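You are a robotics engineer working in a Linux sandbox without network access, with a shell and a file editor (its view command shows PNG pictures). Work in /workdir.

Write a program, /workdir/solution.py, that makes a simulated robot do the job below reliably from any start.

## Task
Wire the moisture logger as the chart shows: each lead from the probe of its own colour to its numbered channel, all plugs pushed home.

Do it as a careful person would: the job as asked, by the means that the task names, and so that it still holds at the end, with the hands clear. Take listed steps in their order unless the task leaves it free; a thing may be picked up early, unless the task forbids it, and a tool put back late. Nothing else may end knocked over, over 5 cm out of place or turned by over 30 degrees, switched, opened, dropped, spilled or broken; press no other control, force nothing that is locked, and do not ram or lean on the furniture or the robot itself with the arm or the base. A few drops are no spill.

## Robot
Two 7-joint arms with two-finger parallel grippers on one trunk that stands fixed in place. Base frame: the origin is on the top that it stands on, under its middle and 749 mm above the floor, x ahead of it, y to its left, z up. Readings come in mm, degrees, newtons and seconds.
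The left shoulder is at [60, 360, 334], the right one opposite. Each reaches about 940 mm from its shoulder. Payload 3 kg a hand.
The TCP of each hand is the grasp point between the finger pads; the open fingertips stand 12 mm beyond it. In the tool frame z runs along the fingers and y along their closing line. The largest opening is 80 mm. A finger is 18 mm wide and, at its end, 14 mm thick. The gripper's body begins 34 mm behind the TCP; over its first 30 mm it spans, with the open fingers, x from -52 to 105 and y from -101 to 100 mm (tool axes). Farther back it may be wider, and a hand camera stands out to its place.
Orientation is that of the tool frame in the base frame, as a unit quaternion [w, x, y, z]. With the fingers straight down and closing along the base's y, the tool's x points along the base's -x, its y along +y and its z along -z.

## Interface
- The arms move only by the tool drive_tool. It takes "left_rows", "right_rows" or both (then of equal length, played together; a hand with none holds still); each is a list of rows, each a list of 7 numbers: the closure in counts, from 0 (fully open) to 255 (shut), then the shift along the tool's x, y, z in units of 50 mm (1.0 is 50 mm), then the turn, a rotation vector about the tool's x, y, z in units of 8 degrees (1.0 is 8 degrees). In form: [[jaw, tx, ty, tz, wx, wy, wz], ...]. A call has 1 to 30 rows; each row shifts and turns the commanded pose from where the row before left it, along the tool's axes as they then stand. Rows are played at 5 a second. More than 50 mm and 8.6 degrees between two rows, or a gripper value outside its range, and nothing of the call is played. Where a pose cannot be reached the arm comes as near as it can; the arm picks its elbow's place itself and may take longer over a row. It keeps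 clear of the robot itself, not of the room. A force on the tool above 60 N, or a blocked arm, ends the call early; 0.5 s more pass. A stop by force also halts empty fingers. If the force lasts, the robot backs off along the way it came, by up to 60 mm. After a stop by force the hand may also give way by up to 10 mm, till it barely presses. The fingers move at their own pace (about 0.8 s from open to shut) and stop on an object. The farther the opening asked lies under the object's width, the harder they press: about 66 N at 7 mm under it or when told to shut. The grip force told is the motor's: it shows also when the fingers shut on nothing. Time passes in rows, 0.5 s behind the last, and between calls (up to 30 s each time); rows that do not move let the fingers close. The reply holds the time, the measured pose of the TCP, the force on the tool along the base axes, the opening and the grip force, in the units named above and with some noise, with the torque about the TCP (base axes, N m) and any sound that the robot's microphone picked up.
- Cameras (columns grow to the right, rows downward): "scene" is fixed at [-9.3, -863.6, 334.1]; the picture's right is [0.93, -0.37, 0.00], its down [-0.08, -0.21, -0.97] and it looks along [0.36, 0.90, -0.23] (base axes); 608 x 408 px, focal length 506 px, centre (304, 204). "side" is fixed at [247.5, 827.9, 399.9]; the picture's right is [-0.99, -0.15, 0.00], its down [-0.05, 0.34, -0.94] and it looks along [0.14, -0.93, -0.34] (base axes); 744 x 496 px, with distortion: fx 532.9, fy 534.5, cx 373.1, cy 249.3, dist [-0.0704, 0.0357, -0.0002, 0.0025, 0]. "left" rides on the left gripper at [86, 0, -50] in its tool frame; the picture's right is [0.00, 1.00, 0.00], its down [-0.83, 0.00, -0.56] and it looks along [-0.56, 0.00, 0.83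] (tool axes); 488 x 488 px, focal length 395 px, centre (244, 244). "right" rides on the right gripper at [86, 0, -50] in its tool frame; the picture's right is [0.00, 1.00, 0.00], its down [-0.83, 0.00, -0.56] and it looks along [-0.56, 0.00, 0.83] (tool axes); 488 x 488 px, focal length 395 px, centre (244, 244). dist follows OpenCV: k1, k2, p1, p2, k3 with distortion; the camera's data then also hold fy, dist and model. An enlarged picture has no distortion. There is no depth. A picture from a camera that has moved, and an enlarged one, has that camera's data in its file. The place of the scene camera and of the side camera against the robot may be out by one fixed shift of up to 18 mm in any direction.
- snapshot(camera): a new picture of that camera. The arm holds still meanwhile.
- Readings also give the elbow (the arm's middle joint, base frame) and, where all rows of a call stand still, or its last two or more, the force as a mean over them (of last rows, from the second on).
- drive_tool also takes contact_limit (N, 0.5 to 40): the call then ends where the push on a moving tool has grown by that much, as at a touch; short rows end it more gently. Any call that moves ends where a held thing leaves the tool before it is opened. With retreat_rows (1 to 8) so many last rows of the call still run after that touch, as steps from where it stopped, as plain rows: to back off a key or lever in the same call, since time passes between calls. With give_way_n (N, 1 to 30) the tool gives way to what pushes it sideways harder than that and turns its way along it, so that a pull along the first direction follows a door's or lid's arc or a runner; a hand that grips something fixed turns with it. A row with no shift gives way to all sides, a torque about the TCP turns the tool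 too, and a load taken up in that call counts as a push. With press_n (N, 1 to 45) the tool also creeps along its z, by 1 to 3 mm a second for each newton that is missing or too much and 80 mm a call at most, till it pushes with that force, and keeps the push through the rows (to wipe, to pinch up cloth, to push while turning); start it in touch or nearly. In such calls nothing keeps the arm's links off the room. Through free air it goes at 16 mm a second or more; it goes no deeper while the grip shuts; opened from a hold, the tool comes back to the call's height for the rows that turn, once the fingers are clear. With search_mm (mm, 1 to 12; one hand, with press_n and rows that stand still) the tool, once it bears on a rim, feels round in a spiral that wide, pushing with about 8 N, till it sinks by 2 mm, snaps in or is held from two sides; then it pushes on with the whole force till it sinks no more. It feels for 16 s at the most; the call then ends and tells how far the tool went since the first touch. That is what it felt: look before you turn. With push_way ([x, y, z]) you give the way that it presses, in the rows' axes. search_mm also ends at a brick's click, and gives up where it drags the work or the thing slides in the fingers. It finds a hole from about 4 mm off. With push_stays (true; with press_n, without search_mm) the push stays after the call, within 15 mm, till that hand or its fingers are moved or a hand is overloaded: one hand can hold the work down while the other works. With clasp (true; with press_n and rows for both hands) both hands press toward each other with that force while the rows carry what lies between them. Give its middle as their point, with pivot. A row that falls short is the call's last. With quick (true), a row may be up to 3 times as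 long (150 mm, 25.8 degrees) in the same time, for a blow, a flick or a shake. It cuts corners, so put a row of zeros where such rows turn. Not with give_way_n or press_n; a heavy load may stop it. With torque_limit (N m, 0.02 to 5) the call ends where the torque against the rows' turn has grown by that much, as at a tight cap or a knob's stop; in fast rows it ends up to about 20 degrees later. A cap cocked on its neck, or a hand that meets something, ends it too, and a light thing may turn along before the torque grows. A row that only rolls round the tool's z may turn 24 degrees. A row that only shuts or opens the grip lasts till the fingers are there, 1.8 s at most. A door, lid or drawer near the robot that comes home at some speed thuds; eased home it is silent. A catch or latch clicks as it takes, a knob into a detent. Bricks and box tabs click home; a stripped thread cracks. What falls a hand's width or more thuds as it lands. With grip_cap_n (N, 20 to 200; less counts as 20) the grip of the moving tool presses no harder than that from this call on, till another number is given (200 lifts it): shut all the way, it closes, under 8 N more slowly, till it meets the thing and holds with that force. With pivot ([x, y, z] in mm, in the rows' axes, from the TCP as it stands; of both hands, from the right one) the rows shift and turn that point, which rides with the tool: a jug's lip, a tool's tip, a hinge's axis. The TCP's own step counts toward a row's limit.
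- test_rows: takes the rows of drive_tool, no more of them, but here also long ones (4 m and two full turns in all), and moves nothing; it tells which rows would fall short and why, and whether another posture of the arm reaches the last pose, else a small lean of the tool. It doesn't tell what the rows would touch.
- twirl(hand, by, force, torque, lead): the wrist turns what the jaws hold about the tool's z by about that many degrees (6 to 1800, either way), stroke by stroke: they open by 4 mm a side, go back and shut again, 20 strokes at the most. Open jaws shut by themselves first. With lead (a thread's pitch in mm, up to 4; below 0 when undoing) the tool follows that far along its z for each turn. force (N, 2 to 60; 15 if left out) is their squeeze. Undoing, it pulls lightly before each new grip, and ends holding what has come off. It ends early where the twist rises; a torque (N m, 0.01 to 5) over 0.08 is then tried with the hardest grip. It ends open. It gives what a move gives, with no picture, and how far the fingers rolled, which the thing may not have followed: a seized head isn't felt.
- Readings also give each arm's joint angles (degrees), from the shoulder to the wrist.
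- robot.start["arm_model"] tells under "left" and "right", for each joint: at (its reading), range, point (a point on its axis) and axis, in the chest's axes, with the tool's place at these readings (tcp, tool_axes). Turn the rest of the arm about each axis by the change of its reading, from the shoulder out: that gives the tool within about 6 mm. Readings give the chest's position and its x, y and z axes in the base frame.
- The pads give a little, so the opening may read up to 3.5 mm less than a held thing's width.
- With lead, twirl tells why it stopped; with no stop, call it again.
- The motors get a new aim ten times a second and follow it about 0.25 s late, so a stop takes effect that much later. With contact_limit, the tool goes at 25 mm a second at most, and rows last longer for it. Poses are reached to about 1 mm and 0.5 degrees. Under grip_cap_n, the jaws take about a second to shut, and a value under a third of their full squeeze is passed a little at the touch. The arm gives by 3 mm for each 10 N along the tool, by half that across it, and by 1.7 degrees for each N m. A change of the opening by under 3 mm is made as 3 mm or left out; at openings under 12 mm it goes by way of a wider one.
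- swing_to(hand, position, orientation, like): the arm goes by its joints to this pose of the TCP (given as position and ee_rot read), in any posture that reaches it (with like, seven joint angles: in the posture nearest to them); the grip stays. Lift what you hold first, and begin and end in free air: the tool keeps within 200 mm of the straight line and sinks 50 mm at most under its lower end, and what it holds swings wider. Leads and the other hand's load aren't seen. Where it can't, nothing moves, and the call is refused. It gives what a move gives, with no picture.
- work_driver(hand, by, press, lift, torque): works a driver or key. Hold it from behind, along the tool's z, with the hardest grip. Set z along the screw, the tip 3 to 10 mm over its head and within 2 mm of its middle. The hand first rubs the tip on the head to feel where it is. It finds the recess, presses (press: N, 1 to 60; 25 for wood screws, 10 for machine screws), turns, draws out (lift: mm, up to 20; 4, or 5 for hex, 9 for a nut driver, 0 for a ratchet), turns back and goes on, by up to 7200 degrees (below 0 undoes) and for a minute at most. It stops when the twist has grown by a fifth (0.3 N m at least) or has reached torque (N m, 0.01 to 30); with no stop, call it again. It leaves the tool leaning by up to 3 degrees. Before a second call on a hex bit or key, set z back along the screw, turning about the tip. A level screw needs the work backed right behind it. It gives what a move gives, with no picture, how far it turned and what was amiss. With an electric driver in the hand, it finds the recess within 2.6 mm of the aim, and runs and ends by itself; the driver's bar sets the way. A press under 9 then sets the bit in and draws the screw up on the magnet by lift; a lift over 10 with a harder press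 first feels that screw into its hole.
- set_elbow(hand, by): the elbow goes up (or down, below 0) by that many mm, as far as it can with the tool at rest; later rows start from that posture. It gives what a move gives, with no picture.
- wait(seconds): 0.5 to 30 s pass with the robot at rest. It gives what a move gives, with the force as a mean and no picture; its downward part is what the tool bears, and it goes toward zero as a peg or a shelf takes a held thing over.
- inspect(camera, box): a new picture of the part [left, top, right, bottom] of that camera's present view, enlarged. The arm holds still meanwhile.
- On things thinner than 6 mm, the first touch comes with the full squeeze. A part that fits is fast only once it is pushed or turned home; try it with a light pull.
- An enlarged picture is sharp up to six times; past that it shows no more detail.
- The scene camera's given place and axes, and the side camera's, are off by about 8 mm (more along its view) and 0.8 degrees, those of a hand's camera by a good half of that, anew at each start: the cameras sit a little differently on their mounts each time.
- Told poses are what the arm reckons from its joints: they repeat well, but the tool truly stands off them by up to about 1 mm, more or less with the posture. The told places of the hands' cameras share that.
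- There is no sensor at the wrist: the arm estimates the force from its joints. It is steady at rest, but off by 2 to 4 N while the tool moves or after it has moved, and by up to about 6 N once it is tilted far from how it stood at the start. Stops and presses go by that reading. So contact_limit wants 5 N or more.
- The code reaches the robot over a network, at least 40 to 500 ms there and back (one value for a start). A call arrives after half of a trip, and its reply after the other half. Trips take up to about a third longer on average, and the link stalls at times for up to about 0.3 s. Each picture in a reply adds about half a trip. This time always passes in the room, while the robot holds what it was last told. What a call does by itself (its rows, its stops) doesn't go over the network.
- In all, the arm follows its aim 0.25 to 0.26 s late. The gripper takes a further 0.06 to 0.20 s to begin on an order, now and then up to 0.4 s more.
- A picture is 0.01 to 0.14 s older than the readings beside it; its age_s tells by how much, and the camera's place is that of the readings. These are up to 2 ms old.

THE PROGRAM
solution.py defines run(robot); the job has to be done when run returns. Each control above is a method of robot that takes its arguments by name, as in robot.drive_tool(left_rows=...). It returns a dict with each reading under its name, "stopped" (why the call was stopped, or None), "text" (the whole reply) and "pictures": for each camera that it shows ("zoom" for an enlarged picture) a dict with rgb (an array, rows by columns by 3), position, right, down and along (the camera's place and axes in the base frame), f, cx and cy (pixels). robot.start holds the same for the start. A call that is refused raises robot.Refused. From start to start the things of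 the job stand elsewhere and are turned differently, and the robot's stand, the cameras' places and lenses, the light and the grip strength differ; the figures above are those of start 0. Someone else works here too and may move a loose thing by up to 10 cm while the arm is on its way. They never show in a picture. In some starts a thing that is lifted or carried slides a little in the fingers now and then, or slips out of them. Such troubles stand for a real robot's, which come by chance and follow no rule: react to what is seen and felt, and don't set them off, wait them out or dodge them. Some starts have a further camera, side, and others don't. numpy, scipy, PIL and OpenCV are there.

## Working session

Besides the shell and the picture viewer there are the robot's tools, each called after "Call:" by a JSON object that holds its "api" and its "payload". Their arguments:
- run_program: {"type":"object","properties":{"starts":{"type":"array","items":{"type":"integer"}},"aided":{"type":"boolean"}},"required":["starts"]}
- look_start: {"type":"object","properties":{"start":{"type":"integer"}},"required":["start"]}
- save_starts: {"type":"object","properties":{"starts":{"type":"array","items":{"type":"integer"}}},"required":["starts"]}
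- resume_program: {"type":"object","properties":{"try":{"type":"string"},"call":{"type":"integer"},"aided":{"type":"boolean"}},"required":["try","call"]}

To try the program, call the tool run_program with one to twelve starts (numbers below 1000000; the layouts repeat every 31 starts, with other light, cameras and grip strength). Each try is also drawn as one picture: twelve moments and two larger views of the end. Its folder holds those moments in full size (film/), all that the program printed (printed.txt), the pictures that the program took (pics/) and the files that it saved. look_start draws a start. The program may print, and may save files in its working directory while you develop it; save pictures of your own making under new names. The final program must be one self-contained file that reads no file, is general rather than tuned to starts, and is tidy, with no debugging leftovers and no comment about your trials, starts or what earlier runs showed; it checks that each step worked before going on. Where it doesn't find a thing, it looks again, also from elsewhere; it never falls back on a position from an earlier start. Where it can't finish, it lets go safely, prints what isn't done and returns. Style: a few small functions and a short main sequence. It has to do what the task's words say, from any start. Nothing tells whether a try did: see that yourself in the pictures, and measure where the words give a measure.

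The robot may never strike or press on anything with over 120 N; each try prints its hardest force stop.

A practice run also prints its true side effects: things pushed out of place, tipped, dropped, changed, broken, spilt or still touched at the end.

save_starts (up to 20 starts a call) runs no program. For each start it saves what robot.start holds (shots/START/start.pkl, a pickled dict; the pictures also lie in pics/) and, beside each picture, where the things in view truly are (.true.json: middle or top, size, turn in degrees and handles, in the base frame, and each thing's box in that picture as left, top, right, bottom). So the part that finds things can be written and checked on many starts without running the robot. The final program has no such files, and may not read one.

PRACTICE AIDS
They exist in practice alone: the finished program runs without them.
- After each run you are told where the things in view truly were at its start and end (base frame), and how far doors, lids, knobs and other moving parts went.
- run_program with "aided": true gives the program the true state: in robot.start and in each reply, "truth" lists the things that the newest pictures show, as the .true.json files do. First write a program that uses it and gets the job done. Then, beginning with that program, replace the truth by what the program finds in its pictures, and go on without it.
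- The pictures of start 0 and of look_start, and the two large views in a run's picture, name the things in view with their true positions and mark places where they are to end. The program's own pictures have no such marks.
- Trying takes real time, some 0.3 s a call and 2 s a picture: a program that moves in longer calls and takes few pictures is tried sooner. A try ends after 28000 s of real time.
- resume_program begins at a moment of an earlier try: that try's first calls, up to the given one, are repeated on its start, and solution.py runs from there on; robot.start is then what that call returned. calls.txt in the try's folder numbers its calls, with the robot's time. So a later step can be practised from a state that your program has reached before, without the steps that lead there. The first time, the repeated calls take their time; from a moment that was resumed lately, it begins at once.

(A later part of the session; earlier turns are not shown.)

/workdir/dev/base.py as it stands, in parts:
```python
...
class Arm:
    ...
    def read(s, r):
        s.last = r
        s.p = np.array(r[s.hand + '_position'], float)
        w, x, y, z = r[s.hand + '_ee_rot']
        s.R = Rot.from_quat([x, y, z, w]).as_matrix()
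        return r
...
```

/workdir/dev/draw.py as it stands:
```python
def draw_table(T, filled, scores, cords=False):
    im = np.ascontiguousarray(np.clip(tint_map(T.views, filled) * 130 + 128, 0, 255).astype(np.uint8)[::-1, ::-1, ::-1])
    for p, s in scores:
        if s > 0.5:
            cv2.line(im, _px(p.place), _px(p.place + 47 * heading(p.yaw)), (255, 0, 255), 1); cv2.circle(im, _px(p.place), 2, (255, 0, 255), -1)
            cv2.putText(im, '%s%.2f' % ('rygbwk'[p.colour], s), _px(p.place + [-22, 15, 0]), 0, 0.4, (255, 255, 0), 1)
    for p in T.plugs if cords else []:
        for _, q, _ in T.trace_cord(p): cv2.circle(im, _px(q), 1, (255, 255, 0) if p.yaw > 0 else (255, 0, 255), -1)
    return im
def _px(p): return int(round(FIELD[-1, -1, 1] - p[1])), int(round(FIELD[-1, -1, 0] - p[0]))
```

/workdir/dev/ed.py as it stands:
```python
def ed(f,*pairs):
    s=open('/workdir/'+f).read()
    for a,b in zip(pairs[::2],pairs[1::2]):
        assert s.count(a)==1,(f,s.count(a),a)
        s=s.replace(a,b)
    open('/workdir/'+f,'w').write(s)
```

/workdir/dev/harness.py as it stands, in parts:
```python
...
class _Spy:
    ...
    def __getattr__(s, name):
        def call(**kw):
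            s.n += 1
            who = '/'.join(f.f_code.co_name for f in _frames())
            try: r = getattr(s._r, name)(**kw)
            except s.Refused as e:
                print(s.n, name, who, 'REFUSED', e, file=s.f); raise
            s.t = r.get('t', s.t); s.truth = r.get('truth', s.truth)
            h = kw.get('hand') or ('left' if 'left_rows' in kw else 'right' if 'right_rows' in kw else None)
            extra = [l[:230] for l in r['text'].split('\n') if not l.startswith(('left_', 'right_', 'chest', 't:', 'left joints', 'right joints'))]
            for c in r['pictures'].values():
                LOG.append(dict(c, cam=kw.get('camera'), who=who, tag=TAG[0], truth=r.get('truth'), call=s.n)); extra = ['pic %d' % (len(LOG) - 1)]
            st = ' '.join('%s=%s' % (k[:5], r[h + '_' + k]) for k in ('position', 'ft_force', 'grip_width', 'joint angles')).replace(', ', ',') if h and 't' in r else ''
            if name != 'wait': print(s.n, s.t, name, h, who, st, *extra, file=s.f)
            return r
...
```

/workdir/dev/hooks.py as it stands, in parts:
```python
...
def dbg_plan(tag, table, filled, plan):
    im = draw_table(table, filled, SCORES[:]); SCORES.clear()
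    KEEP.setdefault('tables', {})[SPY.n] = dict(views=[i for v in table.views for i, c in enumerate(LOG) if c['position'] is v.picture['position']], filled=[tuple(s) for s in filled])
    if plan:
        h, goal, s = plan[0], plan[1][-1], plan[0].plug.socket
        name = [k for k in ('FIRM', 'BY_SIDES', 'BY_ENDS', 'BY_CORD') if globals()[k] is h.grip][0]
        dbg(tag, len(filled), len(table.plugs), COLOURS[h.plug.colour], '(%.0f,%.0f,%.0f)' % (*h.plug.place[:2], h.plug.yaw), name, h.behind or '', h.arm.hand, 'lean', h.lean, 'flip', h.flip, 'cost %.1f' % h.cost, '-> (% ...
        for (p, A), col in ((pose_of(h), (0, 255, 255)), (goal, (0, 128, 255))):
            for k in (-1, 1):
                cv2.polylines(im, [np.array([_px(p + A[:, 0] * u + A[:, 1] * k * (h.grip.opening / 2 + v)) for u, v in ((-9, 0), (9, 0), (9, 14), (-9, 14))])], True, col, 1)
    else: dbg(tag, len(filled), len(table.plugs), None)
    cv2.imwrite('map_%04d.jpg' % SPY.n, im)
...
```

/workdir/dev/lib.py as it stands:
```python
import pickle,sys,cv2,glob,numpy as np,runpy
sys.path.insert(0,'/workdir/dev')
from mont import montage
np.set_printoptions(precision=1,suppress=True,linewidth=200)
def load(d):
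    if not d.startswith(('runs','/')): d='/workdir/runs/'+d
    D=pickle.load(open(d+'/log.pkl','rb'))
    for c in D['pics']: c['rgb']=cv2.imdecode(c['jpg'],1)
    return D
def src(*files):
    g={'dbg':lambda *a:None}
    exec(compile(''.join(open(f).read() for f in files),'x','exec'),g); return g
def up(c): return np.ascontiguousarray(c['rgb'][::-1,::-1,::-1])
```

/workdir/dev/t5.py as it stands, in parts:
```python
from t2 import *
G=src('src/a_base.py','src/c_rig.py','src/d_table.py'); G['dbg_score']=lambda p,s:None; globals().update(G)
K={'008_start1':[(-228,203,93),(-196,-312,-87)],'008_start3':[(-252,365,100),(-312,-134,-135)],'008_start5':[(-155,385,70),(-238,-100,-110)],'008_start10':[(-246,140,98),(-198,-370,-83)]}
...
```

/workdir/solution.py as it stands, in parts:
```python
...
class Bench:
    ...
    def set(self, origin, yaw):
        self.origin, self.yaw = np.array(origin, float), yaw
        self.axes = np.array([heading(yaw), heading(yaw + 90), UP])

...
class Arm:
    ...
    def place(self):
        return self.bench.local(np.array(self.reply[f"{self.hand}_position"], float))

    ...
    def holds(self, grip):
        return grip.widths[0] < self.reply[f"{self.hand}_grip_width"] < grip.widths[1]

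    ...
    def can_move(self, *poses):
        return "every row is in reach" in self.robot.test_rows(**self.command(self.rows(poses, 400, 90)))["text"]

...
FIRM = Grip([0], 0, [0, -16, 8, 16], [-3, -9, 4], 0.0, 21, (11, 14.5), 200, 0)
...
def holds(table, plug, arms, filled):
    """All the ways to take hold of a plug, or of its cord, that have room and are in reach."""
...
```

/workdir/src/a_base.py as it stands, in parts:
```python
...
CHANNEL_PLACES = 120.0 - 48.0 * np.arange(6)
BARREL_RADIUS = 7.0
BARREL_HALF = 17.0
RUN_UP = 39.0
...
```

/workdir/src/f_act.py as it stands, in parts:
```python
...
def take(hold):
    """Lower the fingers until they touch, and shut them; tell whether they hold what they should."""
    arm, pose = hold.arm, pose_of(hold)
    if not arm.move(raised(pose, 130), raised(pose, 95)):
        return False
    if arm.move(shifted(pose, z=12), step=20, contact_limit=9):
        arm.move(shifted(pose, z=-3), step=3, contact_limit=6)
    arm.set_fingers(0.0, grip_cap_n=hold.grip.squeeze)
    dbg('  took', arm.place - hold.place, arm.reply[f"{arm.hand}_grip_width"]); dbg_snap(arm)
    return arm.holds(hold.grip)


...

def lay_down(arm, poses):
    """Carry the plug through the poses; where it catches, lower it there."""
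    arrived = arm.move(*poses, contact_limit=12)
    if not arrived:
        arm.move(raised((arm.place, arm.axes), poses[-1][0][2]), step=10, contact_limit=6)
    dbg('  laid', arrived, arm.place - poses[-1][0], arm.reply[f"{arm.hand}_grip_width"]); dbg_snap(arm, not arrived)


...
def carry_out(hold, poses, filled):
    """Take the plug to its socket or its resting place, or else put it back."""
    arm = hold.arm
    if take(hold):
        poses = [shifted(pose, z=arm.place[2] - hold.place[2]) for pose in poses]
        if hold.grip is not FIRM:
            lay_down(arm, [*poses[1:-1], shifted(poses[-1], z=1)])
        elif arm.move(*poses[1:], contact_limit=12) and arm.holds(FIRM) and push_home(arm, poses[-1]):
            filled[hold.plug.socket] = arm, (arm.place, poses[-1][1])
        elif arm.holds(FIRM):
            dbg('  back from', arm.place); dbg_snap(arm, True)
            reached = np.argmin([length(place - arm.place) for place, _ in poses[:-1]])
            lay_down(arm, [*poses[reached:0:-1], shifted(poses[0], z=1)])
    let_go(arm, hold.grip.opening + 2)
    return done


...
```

Call:
{"api": "run_program", "payload": {"starts": [0,1,2,4,6,7,8,9,10,11,12,13], "aided": true}}

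```text
start 0: the program crashed; ended at 145 s after 101 calls; force stops 0; side effects: none; picture: runs/014_start0/film.png
truly, at the start (base frame, mm): red lead middle [427.0, -109.0, -6.0]; red plug middle [367.0, 151.0, -2.0], turned -161.0 degrees; red plug middle [438.0, -373.0, -2.0], turned -9.0 degrees; yellow lead middle [198.0, -20.0, -6.0]; yellow plug middle [170.0, 243.0, -2.0], turned -171.0 degrees; yellow plug middle [249.0, -283.0, -2.0], turned 11.0 degrees; green lead middle [435.0, 76.0, -6.0]; green plug middle [367.0, 328.0, -2.0], turned -151.0 degrees; green plug middle [497.0, -183.0, -2.0], turned 17.0 degrees; blue lead middle [318.0, -96.0, -6.0]; blue plug middle [282.0, 169.0, -2.0], turned -172.0 degrees; blue plug middle [357.0, -361.0, -2.0], turned 8.0 degrees; white lead middle [352.0, -72.0, -4.0]; white plug middle [322.0, 176.0, -2.0], turned -24.0 degrees; white plug middle [429.0, -319.0, -2.0], turned -179.0 degrees; black lead middle [247.0, 12.0, -6.0]
truly, at the end (base frame, mm): red lead middle [427.0, -109.0, -6.0]; red plug middle [367.0, 151.0, -2.0], turned -161.0 degrees; red plug middle [438.0, -373.0, -2.0], turned -9.0 degrees; yellow lead middle [198.0, -20.0, -6.0]; yellow plug middle [170.0, 243.0, -2.0], turned -171.0 degrees; yellow plug middle [249.0, -283.0, -2.0], turned 11.0 degrees; green lead middle [379.0, 56.0, -3.0]; green plug middle [374.0, 312.0, -2.0], turned -154.0 degrees; green plug middle [370.0, -206.0, -2.0], turned 8.0 degrees; blue lead middle [318.0, -96.0, -6.0]; blue plug middle [282.0, 169.0, -2.0], turned -172.0 degrees; blue plug middle [357.0, -361.0, -2.0], turned 8.0 degrees; white lead middle [352.0, -72.0, -5.0]; white plug middle [322.0, 176.0, -2.0],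 turned -24.0 degrees; white plug middle [430.0, -319.0, -2.0], turned -179.0 degrees; black lead middle [247.0, 12.0, -6.0]
Traceback (most recent call last):
  File "solution.py", line 886, in run
    try: _run(SPY)
         ~~~~^^^^^
  File "solution.py", line 843, in run
    filled = wire(arms, sockets)
  File "solution.py", line 824, in wire
    worker = handle_one_plug(table, arms, sockets, filled, tries)
  File "solution.py", line 797, in handle_one_plug
    carry_out(hold, poses, filled)
    ~~~~~~~~~^^^^^^^^^^^^^^^^^^^^^
  File "solution.py", line 766, in carry_out
    return done
           ^^^^
NameError: name 'done' is not defined. Did you mean: 'None'?

start 1: the program crashed; ended at 143 s after 103 calls; force stops 0; side effects: none; picture: runs/014_start1/film.png
truly, at the start (base frame, mm): red lead middle [333.0, 158.0, -2.0]; red plug middle [534.0, 326.0, 3.0], turned -54.0 degrees; red plug middle [136.0, -14.0, 3.0], turned 117.0 degrees; yellow lead middle [223.0, 251.0, -2.0]; yellow plug middle [369.0, 448.0, 3.0], turned 167.0 degrees; green lead middle [354.0, 32.0, 0.0]; green plug middle [531.0, 196.0, 3.0], turned -91.0 degrees; green plug middle [147.0, -92.0, 3.0], turned -89.0 degrees; blue lead middle [394.0, 261.0, -1.0]; blue plug middle [606.0, 424.0, 3.0], turned -51.0 degrees; blue plug middle [171.0, 112.0, 3.0], turned 122.0 degrees; white lead middle [433.0, 145.0, -2.0]; white plug middle [644.0, 297.0, 3.0], turned -74.0 degrees; white plug middle [222.0, -13.0, 3.0], turned 115.0 degrees; black lead middle [261.0, 155.0, -2.0]; black plug middle [445.0, 351.0, 3.0], turned -43.0 degrees
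truly, at the end (base frame, mm): red lead middle [333.0, 158.0, -2.0]; red plug middle [535.0, 326.0, 3.0], turned 99.0 degrees; red plug middle [136.0, -15.0, 3.0], turned -8.0 degrees; yellow lead middle [223.0, 251.0, -2.0]; yellow plug middle [369.0, 448.0, 3.0], turned 167.0 degrees; yellow plug middle [-10.0, 148.0, 3.0], turned -56.0 degrees; green lead middle [292.0, 49.0, 0.0]; green plug middle [417.0, 180.0, 3.0], turned -114.0 degrees; green plug middle [145.0, -94.0, 3.0], turned -94.0 degrees; blue lead middle [394.0, 261.0, -1.0]; blue plug middle [606.0, 424.0, 3.0], turned -51.0 degrees; blue plug middle [171.0, 112.0, 3.0], turned 122.0 degrees; white lead middle [432.0, 145.0, -2.0]; white plug middle [644.0, 297.0, 3.0], turned -74.0 degrees; white plug middle [222.0, -13.0, 3.0], turned 114.0 degrees; black lead middle [261.0, 155.0, -2.0]
Traceback (most recent call last):
  File "solution.py", line 886, in run
    try: _run(SPY)
         ~~~~^^^^^
  File "solution.py", line 843, in run
    filled = wire(arms, sockets)
  File "solution.py", line 824, in wire
    worker = handle_one_plug(table, arms, sockets, filled, tries)
  File "solution.py", line 797, in handle_one_plug
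    carry_out(hold, poses, filled)
    ~~~~~~~~~^^^^^^^^^^^^^^^^^^^^^
  File "solution.py", line 766, in carry_out
    return done
           ^^^^
NameError: name 'done' is not defined. Did you mean: 'None'?

start 2: the program crashed; ended at 147 s after 103 calls; force stops 0; side effects: none; picture: runs/014_start2/film.png
truly, at the start (base frame, mm): red lead middle [357.0, -48.0, -2.0]; red plug middle [341.0, 214.0, 3.0], turned -171.0 degrees; red plug middle [322.0, -308.0, 3.0], turned -3.0 degrees; yellow lead middle [178.0, -40.0, -2.0]; yellow plug middle [171.0, 183.0, 3.0], turned 142.0 degrees; yellow plug middle [179.0, -264.0, 3.0], turned -49.0 degrees; green lead middle [460.0, -44.0, -2.0]; green plug middle [449.0, 221.0, 3.0], turned 177.0 degrees; green plug middle [425.0, -305.0, 3.0], turned -22.0 degrees; blue lead middle [310.0, -72.0, -2.0]; blue plug middle [307.0, 185.0, 3.0], turned -163.0 degrees; blue plug middle [260.0, -329.0, 3.0], turned -4.0 degrees; white lead middle [426.0, -87.0, -1.0]; white plug middle [404.0, 157.0, 3.0], turned 29.0 degrees; white plug middle [389.0, -346.0, 3.0], turned -176.0 degrees; black lead middle [242.0, -194.0, -2.0]
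truly, at the end (base frame, mm): red lead middle [357.0, -48.0, -2.0]; red plug middle [341.0, 214.0, 3.0], turned -171.0 degrees; red plug middle [322.0, -308.0, 3.0], turned -3.0 degrees; yellow lead middle [178.0, -40.0, -2.0]; yellow plug middle [171.0, 183.0, 3.0], turned 142.0 degrees; yellow plug middle [179.0, -264.0, 3.0], turned -49.0 degrees; green lead middle [395.0, 34.0, -1.0]; green plug middle [416.0, 295.0, 3.0], turned 160.0 degrees; green plug middle [431.0, -228.0, 3.0], turned -3.0 degrees; blue lead middle [310.0, -72.0, -2.0]; blue plug middle [307.0, 185.0, 3.0], turned -163.0 degrees; blue plug middle [260.0, -329.0, 3.0], turned -4.0 degrees; white lead middle [421.0, -85.0, -2.0]; white plug middle [403.0, 169.0, 3.0], turned -176.0 degrees; white plug middle [390.0, -346.0, 3.0], turned -180.0 degrees; black lead middle [242.0, -194.0, -2.0]
Traceback (most recent call last):
  File "solution.py", line 886, in run
    try: _run(SPY)
         ~~~~^^^^^
  File "solution.py", line 843, in run
    filled = wire(arms, sockets)
  File "solution.py", line 824, in wire
    worker = handle_one_plug(table, arms, sockets, filled, tries)
  File "solution.py", line 797, in handle_one_plug
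    carry_out(hold, poses, filled)
    ~~~~~~~~~^^^^^^^^^^^^^^^^^^^^^
  File "solution.py", line 766, in carry_out
    return done
           ^^^^
NameError: name 'done' is not defined. Did you mean: 'None'?

start 4: the program crashed; ended at 135 s after 101 calls; force stops 0; side effects: none; picture: runs/014_start4/film.png
truly, at the start (base frame, mm): red lead middle [310.0, -32.0, -3.0]; red plug middle [293.0, 229.0, 1.0], turned 7.0 degrees; red plug middle [294.0, -297.0, 0.0], turned -178.0 degrees; yellow lead middle [222.0, -31.0, -4.0]; yellow plug middle [186.0, 218.0, 0.0], turned -136.0 degrees; yellow plug middle [160.0, -289.0, 0.0], turned -19.0 degrees; green lead middle [410.0, -28.0, -4.0]; green plug middle [384.0, 225.0, 0.0], turned 170.0 degrees; green plug middle [411.0, -287.0, 0.0], turned -3.0 degrees; blue lead middle [315.0, -35.0, -1.0]; blue plug middle [313.0, 225.0, 0.0], turned -174.0 degrees; blue plug middle [236.0, -285.0, 0.0], turned -21.0 degrees; white lead middle [346.0, 63.0, -4.0]; white plug middle [365.0, 330.0, 0.0], turned -4.0 degrees; white plug middle [324.0, -204.0, 0.0], turned 175.0 degrees; black lead middle [243.0, -70.0, -4.0]
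truly, at the end (base frame, mm): red lead middle [310.0, -32.0, -3.0]; red plug middle [293.0, 229.0, 1.0], turned 7.0 degrees; yellow lead middle [222.0, -31.0, -4.0]; yellow plug middle [186.0, 218.0, 0.0], turned -136.0 degrees; yellow plug middle [160.0, -289.0, 0.0], turned -19.0 degrees; green lead middle [350.0, -111.0, -4.0]; green plug middle [376.0, 147.0, 0.0], turned 176.0 degrees; green plug middle [309.0, -370.0, 0.0], turned -3.0 degrees; blue lead middle [315.0, -35.0, -1.0]; blue plug middle [313.0, 225.0, 0.0], turned -174.0 degrees; white lead middle [346.0, 63.0, -4.0]; white plug middle [365.0, 330.0, 0.0], turned -4.0 degrees; white plug middle [324.0, -204.0, 0.0], turned 175.0 degrees; black lead middle [243.0, -70.0, -4.0]; black plug middle [279.0, 194.0, 0.0], turned 2.0 degrees; black plug middle [214.0, -334.0, 0.0], turned -176.0 degrees
Traceback (most recent call last):
  File "solution.py", line 886, in run
    try: _run(SPY)
         ~~~~^^^^^
  File "solution.py", line 843, in run
    filled = wire(arms, sockets)
  File "solution.py", line 824, in wire
    worker = handle_one_plug(table, arms, sockets, filled, tries)
  File "solution.py", line 797, in handle_one_plug
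    carry_out(hold, poses, filled)
    ~~~~~~~~~^^^^^^^^^^^^^^^^^^^^^
  File "solution.py", line 766, in carry_out
    return done
           ^^^^
NameError: name 'done' is not defined. Did you mean: 'None'?

start 6: the program crashed; ended at 138 s after 101 calls; force stops 0; side effects: none; picture: runs/014_start6/film.png
truly, at the start (base frame, mm): red lead middle [411.0, 81.0, -2.0]; red plug middle [365.0, 345.0, 2.0], turned 10.0 degrees; red plug middle [456.0, -183.0, 2.0], turned -171.0 degrees; yellow lead middle [172.0, -14.0, -2.0]; yellow plug middle [154.0, 219.0, 2.0], turned 135.0 degrees; yellow plug middle [166.0, -248.0, 2.0], turned -43.0 degrees; green lead middle [440.0, -27.0, -1.0]; green plug middle [456.0, 230.0, 2.0], turned -178.0 degrees; green plug middle [457.0, -292.0, 2.0], turned 4.0 degrees; blue lead middle [388.0, -158.0, -1.0]; blue plug middle [231.0, 22.0, 2.0], turned 70.0 degrees; blue plug middle [418.0, -414.0, 2.0], turned 179.0 degrees; white lead middle [386.0, 1.0, -2.0]; white plug middle [335.0, 261.0, 2.0], turned 24.0 degrees; white plug middle [380.0, -265.0, 2.0], turned 168.0 degrees; black lead middle [226.0, -121.0, -2.0]
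truly, at the end (base frame, mm): red lead middle [412.0, 81.0, -2.0]; red plug middle [367.0, 345.0, 2.0], turned -171.0 degrees; red plug middle [458.0, -183.0, 2.0], turned 10.0 degrees; yellow lead middle [172.0, -14.0, -2.0]; yellow plug middle [154.0, 219.0, 2.0], turned 135.0 degrees; yellow plug middle [166.0, -248.0, 2.0], turned -43.0 degrees; green lead middle [373.0, -54.0, -1.0]; green plug middle [343.0, 167.0, 2.0], turned 144.0 degrees; green plug middle [457.0, -298.0, 2.0], turned 7.0 degrees; blue lead middle [388.0, -158.0, -1.0]; blue plug middle [231.0, 22.0, 2.0], turned 70.0 degrees; blue plug middle [418.0, -414.0, 2.0], turned 179.0 degrees; white lead middle [386.0, 1.0, -2.0]; white plug middle [335.0, 261.0, 2.0], turned 24.0 degrees; white plug middle [380.0, -265.0, 2.0], turned 168.0 degrees; black lead middle [226.0, -121.0, -2.0]
Traceback (most recent call last):
  File "solution.py", line 886, in run
    try: _run(SPY)
         ~~~~^^^^^
  File "solution.py", line 843, in run
    filled = wire(arms, sockets)
  File "solution.py", line 824, in wire
    worker = handle_one_plug(table, arms, sockets, filled, tries)
  File "solution.py", line 797, in handle_one_plug
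    carry_out(hold, poses, filled)
    ~~~~~~~~~^^^^^^^^^^^^^^^^^^^^^
  File "solution.py", line 766, in carry_out
    return done
           ^^^^
NameError: name 'done' is not defined. Did you mean: 'None'?

start 7: the program crashed; ended at 137 s after 101 calls; force stops 0; side effects: none; picture: runs/014_start7/film.png
truly, at the start (base frame, mm): red lead middle [340.0, -182.0, -5.0]; red plug middle [318.0, 76.0, 0.0], turned 22.0 degrees; red plug middle [341.0, -438.0, 0.0], turned 169.0 degrees; yellow lead middle [198.0, -10.0, -5.0]; yellow plug middle [195.0, 256.0, 0.0], turned -172.0 degrees; yellow plug middle [209.0, -278.0, 0.0], turned 0.0 degrees; green lead middle [459.0, -182.0, -5.0]; green plug middle [409.0, 77.0, 0.0], turned -168.0 degrees; green plug middle [440.0, -433.0, 0.0], turned -29.0 degrees; blue lead middle [304.0, -158.0, -5.0]; blue plug middle [287.0, 92.0, 0.0], turned -152.0 degrees; blue plug middle [318.0, -413.0, 0.0], turned 15.0 degrees; white lead middle [363.0, -101.0, -5.0]; white plug middle [369.0, 150.0, 0.0], turned -44.0 degrees; white plug middle [379.0, -368.0, 0.0], turned -176.0 degrees; black lead middle [227.0, -130.0, -5.0]
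truly, at the end (base frame, mm): red lead middle [340.0, -182.0, -5.0]; red plug middle [318.0, 76.0, 0.0], turned 22.0 degrees; red plug middle [341.0, -438.0, 0.0], turned 169.0 degrees; yellow lead middle [198.0, -10.0, -5.0]; yellow plug middle [195.0, 256.0, 0.0], turned -172.0 degrees; yellow plug middle [209.0, -278.0, 0.0], turned 0.0 degrees; green lead middle [360.0, -206.0, -3.0]; green plug middle [291.0, 9.0, 0.0], turned -26.0 degrees; green plug middle [440.0, -431.0, 0.0], turned 166.0 degrees; blue lead middle [304.0, -158.0, -5.0]; blue plug middle [318.0, -413.0, 0.0], turned 15.0 degrees; white lead middle [362.0, -101.0, -5.0]; white plug middle [379.0, -368.0, 0.0], turned -176.0 degrees; black lead middle [227.0, -130.0, -5.0]; black plug middle [187.0, -390.0, 0.0], turned -21.0 degrees; wiring chart middle [702.0, -77.0, 205.0], turned -86.0 degrees
Traceback (most recent call last):
  File "solution.py", line 886, in run
    try: _run(SPY)
         ~~~~^^^^^
  File "solution.py", line 843, in run
    filled = wire(arms, sockets)
  File "solution.py", line 824, in wire
    worker = handle_one_plug(table, arms, sockets, filled, tries)
  File "solution.py", line 797, in handle_one_plug
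    carry_out(hold, poses, filled)
    ~~~~~~~~~^^^^^^^^^^^^^^^^^^^^^
  File "solution.py", line 766, in carry_out
    return done
           ^^^^
NameError: name 'done' is not defined. Did you mean: 'None'?

start 8: the program crashed; ended at 155 s after 103 calls; force stops 0; side effects: none; picture: runs/014_start8/film.png
truly, at the start (base frame, mm): red lead middle [424.0, 17.0, 2.0]; red plug middle [392.0, 259.0, 4.0], turned -130.0 degrees; red plug middle [380.0, -243.0, 4.0], turned 1.0 degrees; yellow lead middle [264.0, 114.0, 0.0]; yellow plug middle [241.0, 372.0, 4.0], turned 176.0 degrees; yellow plug middle [269.0, -139.0, 4.0], turned -20.0 degrees; green lead middle [441.0, 46.0, 0.0]; green plug middle [444.0, 301.0, 4.0], turned -174.0 degrees; green plug middle [469.0, -173.0, 4.0], turned -109.0 degrees; blue lead middle [349.0, 12.0, 0.0]; blue plug middle [294.0, 264.0, 4.0], turned -171.0 degrees; blue plug middle [316.0, -245.0, 4.0], turned -13.0 degrees; white lead middle [399.0, -72.0, 0.0]; white plug middle [356.0, 193.0, 4.0], turned 9.0 degrees; white plug middle [441.0, -337.0, 4.0], turned -171.0 degrees; black lead middle [196.0, 27.0, 0.0]
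truly, at the end (base frame, mm): red lead middle [409.0, 17.0, 1.0]; red plug middle [393.0, 277.0, 4.0], turned 56.0 degrees; red plug middle [378.0, -249.0, 4.0], turned 2.0 degrees; yellow lead middle [264.0, 114.0, 0.0]; yellow plug middle [241.0, 372.0, 4.0], turned 176.0 degrees; yellow plug middle [269.0, -139.0, 4.0], turned -20.0 degrees; green lead middle [405.0, 71.0, 10.0]; green plug middle [445.0, 300.0, 4.0], turned -166.0 degrees; green plug middle [509.0, -61.0, 45.0], turned -95.0 degrees; blue lead middle [350.0, 13.0, 0.0]; blue plug middle [292.0, 266.0, 4.0], turned -167.0 degrees; blue plug middle [316.0, -245.0, 4.0], turned -13.0 degrees; white lead middle [399.0, -72.0, 0.0]; white plug middle [356.0, 193.0, 4.0], turned 9.0 degrees; white plug middle [441.0, -337.0, 4.0], turned -171.0 degrees; black lead middle [196.0, 27.0, 0.0]
Traceback (most recent call last):
  File "solution.py", line 886, in run
    try: _run(SPY)
         ~~~~^^^^^
  File "solution.py", line 843, in run
    filled = wire(arms, sockets)
  File "solution.py", line 824, in wire
    worker = handle_one_plug(table, arms, sockets, filled, tries)
  File "solution.py", line 797, in handle_one_plug
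    carry_out(hold, poses, filled)
    ~~~~~~~~~^^^^^^^^^^^^^^^^^^^^^
  File "solution.py", line 766, in carry_out
    return done
           ^^^^
NameError: name 'done' is not defined. Did you mean: 'None'?

start 9: the program crashed; ended at 137 s after 101 calls; force stops 0; side effects: none; picture: runs/014_start9/film.png
truly, at the start (base frame, mm): red lead middle [432.0, 44.0, -3.0]; red plug middle [382.0, 295.0, 2.0], turned 35.0 degrees; red plug middle [411.0, -217.0, 2.0], turned 167.0 degrees; yellow lead middle [219.0, 7.0, -3.0]; yellow plug middle [202.0, 272.0, 2.0], turned -170.0 degrees; yellow plug middle [184.0, -254.0, 2.0], turned -22.0 degrees; green lead middle [413.0, -83.0, -1.0]; green plug middle [404.0, 176.0, 2.0], turned 17.0 degrees; green plug middle [375.0, -345.0, 2.0], turned 178.0 degrees; blue lead middle [342.0, -154.0, -2.0]; blue plug middle [305.0, 103.0, 2.0], turned -160.0 degrees; blue plug middle [314.0, -415.0, 2.0], turned 1.0 degrees; white lead middle [356.0, -113.0, -1.0]; white plug middle [346.0, 145.0, 2.0], turned 1.0 degrees; white plug middle [273.0, -356.0, 2.0], turned 150.0 degrees; black lead middle [265.0, 37.0, -3.0]
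truly, at the end (base frame, mm): red lead middle [432.0, 44.0, -3.0]; red plug middle [382.0, 295.0, 2.0], turned 33.0 degrees; red plug middle [412.0, -217.0, 2.0], turned 165.0 degrees; yellow lead middle [219.0, 7.0, -3.0]; yellow plug middle [202.0, 272.0, 2.0], turned -170.0 degrees; yellow plug middle [184.0, -254.0, 2.0], turned -22.0 degrees; green lead middle [335.0, -53.0, -2.0]; green plug middle [308.0, 193.0, 2.0], turned 158.0 degrees; green plug middle [391.0, -308.0, 2.0], turned -1.0 degrees; blue lead middle [342.0, -154.0, -2.0]; blue plug middle [305.0, 103.0, 2.0], turned -160.0 degrees; blue plug middle [314.0, -415.0, 2.0], turned 1.0 degrees; white lead middle [356.0, -113.0, -1.0]; white plug middle [346.0, 145.0, 2.0], turned 1.0 degrees; white plug middle [273.0, -356.0, 2.0], turned 151.0 degrees; black lead middle [265.0, 37.0, -3.0]
Traceback (most recent call last):
  File "solution.py", line 886, in run
    try: _run(SPY)
         ~~~~^^^^^
  File "solution.py", line 843, in run
    filled = wire(arms, sockets)
  File "solution.py", line 824, in wire
    worker = handle_one_plug(table, arms, sockets, filled, tries)
  File "solution.py", line 797, in handle_one_plug
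    carry_out(hold, poses, filled)
    ~~~~~~~~~^^^^^^^^^^^^^^^^^^^^^
  File "solution.py", line 766, in carry_out
    return done
           ^^^^
NameError: name 'done' is not defined. Did you mean: 'None'?

start 10: the program crashed; ended at 180 s after 102 calls; force stops 0; side effects: none; picture: runs/014_start10/film.png
truly, at the start (base frame, mm): red lead middle [419.0, 213.0, -1.0]; red plug middle [573.0, 418.0, 3.0], turned -4.0 degrees; red plug middle [221.0, 33.0, 3.0], turned 138.0 degrees; yellow lead middle [342.0, 318.0, 1.0]; yellow plug middle [485.0, 525.0, 3.0], turned 133.0 degrees; yellow plug middle [175.0, 150.0, 3.0], turned -89.0 degrees; green lead middle [323.0, -12.0, -1.0]; green plug middle [530.0, 154.0, 3.0], turned -45.0 degrees; green plug middle [142.0, -200.0, 3.0], turned 117.0 degrees; blue lead middle [303.0, 155.0, -1.0]; blue plug middle [467.0, 360.0, 3.0], turned 156.0 degrees; blue plug middle [141.0, -51.0, 3.0], turned -31.0 degrees; white lead middle [404.0, 79.0, 0.0]; white plug middle [571.0, 277.0, 3.0], turned -33.0 degrees; white plug middle [176.0, -48.0, 3.0], turned 116.0 degrees; black lead middle [220.0, 115.0, -2.0]
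truly, at the end (base frame, mm): red lead middle [419.0, 213.0, -1.0]; red plug middle [573.0, 418.0, 3.0], turned -4.0 degrees; red plug middle [221.0, 33.0, 3.0], turned 138.0 degrees; yellow lead middle [342.0, 318.0, 1.0]; yellow plug middle [485.0, 525.0, 3.0], turned 133.0 degrees; yellow plug middle [175.0, 150.0, 3.0], turned -89.0 degrees; green lead middle [314.0, 59.0, 0.0]; green plug middle [469.0, 272.0, 3.0], turned 132.0 degrees; green plug middle [175.0, -158.0, 3.0], turned 111.0 degrees; blue lead middle [303.0, 155.0, -1.0]; blue plug middle [467.0, 360.0, 3.0], turned 156.0 degrees; blue plug middle [141.0, -51.0, 3.0], turned -31.0 degrees; white lead middle [403.0, 82.0, -1.0]; white plug middle [574.0, 277.0, 3.0], turned -38.0 degrees; white plug middle [177.0, -50.0, 3.0], turned 116.0 degrees; black lead middle [220.0, 115.0, -2.0]
Traceback (most recent call last):
  File "solution.py", line 886, in run
    try: _run(SPY)
         ~~~~^^^^^
  File "solution.py", line 843, in run
    filled = wire(arms, sockets)
  File "solution.py", line 824, in wire
    worker = handle_one_plug(table, arms, sockets, filled, tries)
  File "solution.py", line 797, in handle_one_plug
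    carry_out(hold, poses, filled)
    ~~~~~~~~~^^^^^^^^^^^^^^^^^^^^^
  File "solution.py", line 766, in carry_out
    return done
           ^^^^
NameError: name 'done' is not defined. Did you mean: 'None'?

start 11: the program crashed; ended at 150 s after 102 calls; force stops 0; side effects: none; picture: runs/014_start11/film.png
truly, at the start (base frame, mm): red lead middle [401.0, -17.0, -1.0]; red plug middle [406.0, 251.0, 3.0], turned -1.0 degrees; red plug middle [395.0, -285.0, 3.0], turned 178.0 degrees; yellow lead middle [181.0, -10.0, 0.0]; yellow plug middle [305.0, 210.0, 3.0], turned 173.0 degrees; yellow plug middle [157.0, -258.0, 3.0], turned 24.0 degrees; green lead middle [422.0, -135.0, -1.0]; green plug middle [438.0, 132.0, 3.0], turned -178.0 degrees; green plug middle [381.0, -399.0, 3.0], turned -12.0 degrees; blue lead middle [316.0, -138.0, 0.0]; blue plug middle [326.0, 115.0, 3.0], turned -147.0 degrees; blue plug middle [268.0, -395.0, 3.0], turned 3.0 degrees; white lead middle [340.0, -54.0, -1.0]; white plug middle [350.0, 214.0, 3.0], turned -2.0 degrees; white plug middle [329.0, -322.0, 3.0], turned 177.0 degrees; black lead middle [192.0, -81.0, -1.0]
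truly, at the end (base frame, mm): red lead middle [401.0, -17.0, -1.0]; red plug middle [406.0, 251.0, 3.0], turned -1.0 degrees; red plug middle [395.0, -285.0, 3.0], turned 179.0 degrees; yellow lead middle [181.0, -10.0, 0.0]; yellow plug middle [305.0, 210.0, 3.0], turned 173.0 degrees; yellow plug middle [157.0, -258.0, 3.0], turned 24.0 degrees; green lead middle [345.0, -156.0, 2.0]; green plug middle [323.0, 64.0, 5.0], turned 86.0 degrees; green plug middle [382.0, -394.0, 3.0], turned -19.0 degrees; blue lead middle [313.0, -138.0, 0.0]; blue plug middle [327.0, 120.0, 3.0], turned -162.0 degrees; blue plug middle [267.0, -396.0, 3.0], turned 7.0 degrees; white lead middle [340.0, -54.0, -1.0]; white plug middle [350.0, 214.0, 3.0], turned -2.0 degrees; white plug middle [329.0, -322.0, 3.0], turned 177.0 degrees; black lead middle [192.0, -81.0, -1.0]
Traceback (most recent call last):
  File "solution.py", line 886, in run
    try: _run(SPY)
         ~~~~^^^^^
  File "solution.py", line 843, in run
    filled = wire(arms, sockets)
  File "solution.py", line 824, in wire
    worker = handle_one_plug(table, arms, sockets, filled, tries)
  File "solution.py", line 797, in handle_one_plug
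    carry_out(hold, poses, filled)
    ~~~~~~~~~^^^^^^^^^^^^^^^^^^^^^
  File "solution.py", line 766, in carry_out
    return done
           ^^^^
NameError: name 'done' is not defined. Did you mean: 'None'?

start 12: the program crashed; ended at 185 s after 106 calls; force stops 0; side effects: none; picture: runs/014_start12/film.png
truly, at the start (base frame, mm): red lead middle [339.0, -1.0, 2.0]; red plug middle [305.0, 265.0, 6.0], turned 6.0 degrees; red plug middle [332.0, -262.0, 6.0], turned 153.0 degrees; yellow lead middle [229.0, -11.0, 2.0]; yellow plug middle [181.0, 247.0, 6.0], turned -166.0 degrees; yellow plug middle [158.0, -232.0, 6.0], turned -65.0 degrees; green lead middle [427.0, 12.0, 3.0]; green plug middle [408.0, 251.0, 6.0], turned -133.0 degrees; green plug middle [436.0, -228.0, 6.0], turned 5.0 degrees; blue lead middle [277.0, 29.0, 3.0]; blue plug middle [232.0, 272.0, 6.0], turned -135.0 degrees; blue plug middle [308.0, -228.0, 6.0], turned 12.0 degrees; white lead middle [336.0, 18.0, 3.0]; white plug middle [367.0, 263.0, 6.0], turned -27.0 degrees; white plug middle [397.0, -232.0, 6.0], turned -174.0 degrees; black lead middle [246.0, -56.0, 2.0]
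truly, at the end (base frame, mm): red lead middle [339.0, 0.0, 2.0]; red plug middle [306.0, 265.0, 6.0], turned 111.0 degrees; red plug middle [332.0, -262.0, 6.0], turned 153.0 degrees; yellow lead middle [229.0, -11.0, 2.0]; yellow plug middle [181.0, 247.0, 6.0], turned -166.0 degrees; yellow plug middle [158.0, -232.0, 6.0], turned -65.0 degrees; green lead middle [427.0, 12.0, 3.0]; green plug middle [408.0, 251.0, 6.0], turned -133.0 degrees; green plug middle [436.0, -228.0, 6.0], turned 5.0 degrees; blue lead middle [277.0, 29.0, 3.0]; blue plug middle [232.0, 272.0, 6.0], turned -135.0 degrees; blue plug middle [308.0, -228.0, 6.0], turned 13.0 degrees; white lead middle [367.0, -126.0, 13.0]; white plug middle [348.0, 133.0, 6.0], turned -8.0 degrees; white plug middle [510.0, -296.0, 47.0], turned -82.0 degrees; black lead middle [246.0, -56.0, 2.0]
Traceback (most recent call last):
  File "solution.py", line 886, in run
    try: _run(SPY)
         ~~~~^^^^^
  File "solution.py", line 843, in run
    filled = wire(arms, sockets)
  File "solution.py", line 824, in wire
    worker = handle_one_plug(table, arms, sockets, filled, tries)
  File "solution.py", line 797, in handle_one_plug
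    carry_out(hold, poses, filled)
    ~~~~~~~~~^^^^^^^^^^^^^^^^^^^^^
  File "solution.py", line 766, in carry_out
    return done
           ^^^^
NameError: name 'done' is not defined. Did you mean: 'None'?

start 13: the program crashed; ended at 153 s after 102 calls; force stops 0; side effects: none; picture: runs/014_start13/film.png
truly, at the start (base frame, mm): red lead middle [347.0, -56.0, 0.0]; red plug middle [325.0, 209.0, 3.0], turned -1.0 degrees; red plug middle [355.0, -319.0, 3.0], turned 163.0 degrees; yellow lead middle [140.0, -19.0, -2.0]; yellow plug middle [168.0, 244.0, 3.0], turned 155.0 degrees; yellow plug middle [150.0, -287.0, 3.0], turned 3.0 degrees; green lead middle [437.0, 16.0, -1.0]; green plug middle [413.0, 268.0, 3.0], turned -152.0 degrees; green plug middle [346.0, -230.0, 3.0], turned -31.0 degrees; blue lead middle [244.0, -150.0, -2.0]; blue plug middle [246.0, 114.0, 3.0], turned -175.0 degrees; blue plug middle [190.0, -407.0, 3.0], turned -25.0 degrees; white lead middle [396.0, -99.0, -2.0]; white plug middle [378.0, 163.0, 3.0], turned -169.0 degrees; white plug middle [440.0, -361.0, 3.0], turned 16.0 degrees; black lead middle [245.0, -13.0, -1.0]
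truly, at the end (base frame, mm): red lead middle [342.0, -58.0, -1.0]; red plug middle [326.0, 209.0, 3.0], turned 177.0 degrees; red plug middle [357.0, -324.0, 3.0], turned -8.0 degrees; yellow lead middle [140.0, -19.0, -2.0]; yellow plug middle [168.0, 244.0, 3.0], turned 155.0 degrees; yellow plug middle [150.0, -287.0, 3.0], turned 3.0 degrees; green lead middle [388.0, 22.0, -1.0]; green plug middle [425.0, 286.0, 3.0], turned -179.0 degrees; green plug middle [345.0, -241.0, 3.0], turned -9.0 degrees; blue lead middle [244.0, -150.0, -2.0]; blue plug middle [246.0, 114.0, 3.0], turned -175.0 degrees; blue plug middle [190.0, -407.0, 3.0], turned -25.0 degrees; white lead middle [357.0, 79.0, -1.0]; white plug middle [376.0, 336.0, 3.0], turned -174.0 degrees; white plug middle [334.0, -182.0, 3.0], turned -49.0 degrees; black lead middle [245.0, -13.0, -1.0]
Traceback (most recent call last):
  File "solution.py", line 886, in run
    try: _run(SPY)
         ~~~~^^^^^
  File "solution.py", line 843, in run
    filled = wire(arms, sockets)
  File "solution.py", line 824, in wire
    worker = handle_one_plug(table, arms, sockets, filled, tries)
  File "solution.py", line 797, in handle_one_plug
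    carry_out(hold, poses, filled)
    ~~~~~~~~~^^^^^^^^^^^^^^^^^^^^^
  File "solution.py", line 766, in carry_out
    return done
           ^^^^
NameError: name 'done' is not defined. Did you mean: 'None'?
```

```bash
cd /workdir && python3 - <<'EOF'
import sys; sys.path.insert(0,'dev')
from ed import ed
ed('src/f_act.py','    return done\n','')
EOF
cat > dev/check.py <<'EOF'
"""undefined globals + dry run of solution.py on a fake kinematic robot with random outcomes"""
from lib import *
import dis,builtins,types,os,random,time
from scipy.spatial.transform import Rotation as R
G=runpy.run_path('/workdir/solution.py'); G=G['wire'].__globals__
used=set()
def walk(c):
    for i in dis.get_instructions(c):
        if i.opname in('LOAD_GLOBAL','LOAD_NAME','LOAD_ATTR'): used.add(i.argval)
        if i.opname=='LOAD_GLOBAL' and i.argval not in G and not hasattr(builtins,i.argval) and i.argval!='SPY': print('UNDEFINED',i.argval,c.co_name)
    for k in c.co_consts:
        if isinstance(k,types.CodeType): walk(k)
walk(compile(open('/workdir/solution.py').read(),'s','exec'))
print('unused',[k for k in G if k not in used and not k.startswith('__') and k!='run'])
D=load('013_start2')
class Fake:
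    class Refused(Exception): pass
    def __init__(s): s.start=pickle.load(open('/workdir/shots/2/start.pkl','rb')); s.r={k:v for k,v in s.start.items() if k!='pictures'}; s.k=0; s.t0=time.time()
    def rep(s,**k): return dict(dict(s.r,stopped=None,text='',pictures={}),**k)
    def drive_tool(s,**k):
        h='left' if 'left_rows' in k else 'right'; p=np.array(s.r[h+'_position'],float); q=R.from_quat(np.roll(s.r[h+'_ee_rot'],-1)); assert 0<len(k[h+'_rows'])<=30
        import json; json.dumps(k)
        for row in k[h+'_rows']:
            assert np.linalg.norm(row[1:4])<=1 and np.linalg.norm(row[4:])<=1.07 and 0<=row[0]<=255
            p=p+q.apply(np.array(row[1:4])*50); q=q*R.from_rotvec(np.array(row[4:])*8,degrees=True)
        was=s.r[h+'_grip_width']; w=80*(1-row[0]/255)
        if w==0: w=was if s.shut else random.choice([0]+9*[33 if was>40 else 12.5 if was>18 else 3])
        s.shut=row[0]==255
        s.r.update({h+'_position':p.tolist(),h+'_ee_rot':np.roll(q.as_quat(),1).tolist(),h+'_grip_width':w})
        return s.rep(text='snap'*(random.random()<.7),stopped='x' if 'contact_limit' in k and random.random()<.1 else None)
    def swing_to(s,hand,position,orientation,like):
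        if random.random()<.05: raise s.Refused('no')
        s.r.update({hand+'_position':position,hand+'_ee_rot':orientation}); return s.rep()
    def test_rows(s,**k): assert len(list(k.values())[0])<=30; return s.rep(text='every row is in reach'*(random.random()<.9))
    def snapshot(s,camera):
        if s.k<16: c=D['pics'][s.k]
        else: c=min(D['pics'][16:22],key=lambda c:np.linalg.norm(np.array(c['position'])-s.r[camera+'_position'])+1e3*(c['cam']!=camera))
        s.k+=1; return s.rep(pictures={camera:dict(c)})
if len(sys.argv)>1:
    os.makedirs('/tmp/fake',exist_ok=True); os.chdir('/tmp/fake'); random.seed(int(sys.argv[1])); G['run'](Fake()); print('dry run ok')
EOF
cat > dev/build.sh <<'EOF'
#!/bin/sh
# build.sh [seed]: dev build; with a seed also a dry run on a fake robot
cd /workdir
cat src/*.py dev/harness.py dev/draw.py dev/hooks.py > solution.py
python3 dev/check.py $1
EOF
time sh dev/build.sh 1; tail -4 /tmp/fake/out.txt | cut -c1-200;  grep -h "REFUSED\|stopped\|out of reach" runs/014_start*/trace.txt | grep -v "take/move\|push" | cut -c1-330 | head -5; grep -h "k-120" runs/014*/out.txt | sed -E 's/.*k-120//' | tr '\n' ' '
```

```text
unused ['BARREL_RADIUS', 'os']
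dry run ok
Not done: the green lead is not in its probe.
Not done: the green lead is not in its channel.
Not done: the white lead is not in its channel.
real 68 s, cpu 71 s
68 swing_to find_sockets/look_with_either/look/look_from/swing/swing_once REFUSED it found no way there; nothing moved
99 137.8 drive_tool left wire/handle_one_plug/carry_out/lay_down/move/<genexpr>/drive posit=[405.7,273.3,87.9] ft_fo=[0.1,0.7,0.9] grip_=0.0 joint=[10.2,2.1,3.6,163.8,-2.1,13.8,-30.8] stopped in row 12 (left hand): the held thing left the tool; the commanded pose is now the measured one
100 141.5 drive_tool left wire/handle_one_plug/carry_out/lay_down/move/<genexpr>/drive posit=[405.6,273.2,21.6] ft_fo=[-0.6,0.2,2.5] grip_=0.0 joint=[13.2,17.8,-0.6,160.7,-7.0,1.2,-27.0] stopped in row 7 (left hand): the force on the tool changed by as much as was asked; the commanded pose now lies on the row's line, as far alon
 [-382.6  388.4] [-470.  -326.3]  [-499.1  -59.4] [  23.3 -554.9]  [-497.   -49.7] [   1.8 -568.9]  [-407.5  485.7] [-383.7 -233.9]  [-382.7  391.1] [-461.  -324.6]  [-427.6  405.3] [-390.3 -313.8]  [-446.8  436. ] [-418.8 -283.5]  [-460.   336.1] [-377.8 -379.2]  [-413.8  396.1] [-431.2 -323.7]  [-396.4  481.4] [-446.2 -236.8]  [-419.4  385. ] [-479.1 -332.5]  [-422.3  423. ] [-400.7 -296.6] 
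real	1m9.299s
user	1m9.382s
sys	0m1.747s
```

```bash
cd /workdir && python3 - <<'EOF'
import sys; sys.path.insert(0,'dev')
from ed import ed
ed('src/f_act.py','def lay_down(arm, poses):','def lay_down(arm, grip, poses):','    if not arrived:\n','    if not arrived and arm.holds(grip):\n',
'lay_down(arm, [*poses[1:-1]','lay_down(arm, hold.grip, [*poses[1:-1]','lay_down(arm, [*poses[reached','lay_down(arm, FIRM, [*poses[reached')
ed('src/a_base.py','BARREL_RADIUS = 7.0\n','')
EOF
sh dev/build.sh; cp solution.py dev/sol_015.py; rm dev/sol_014.py
```

```text
unused ['os']
```

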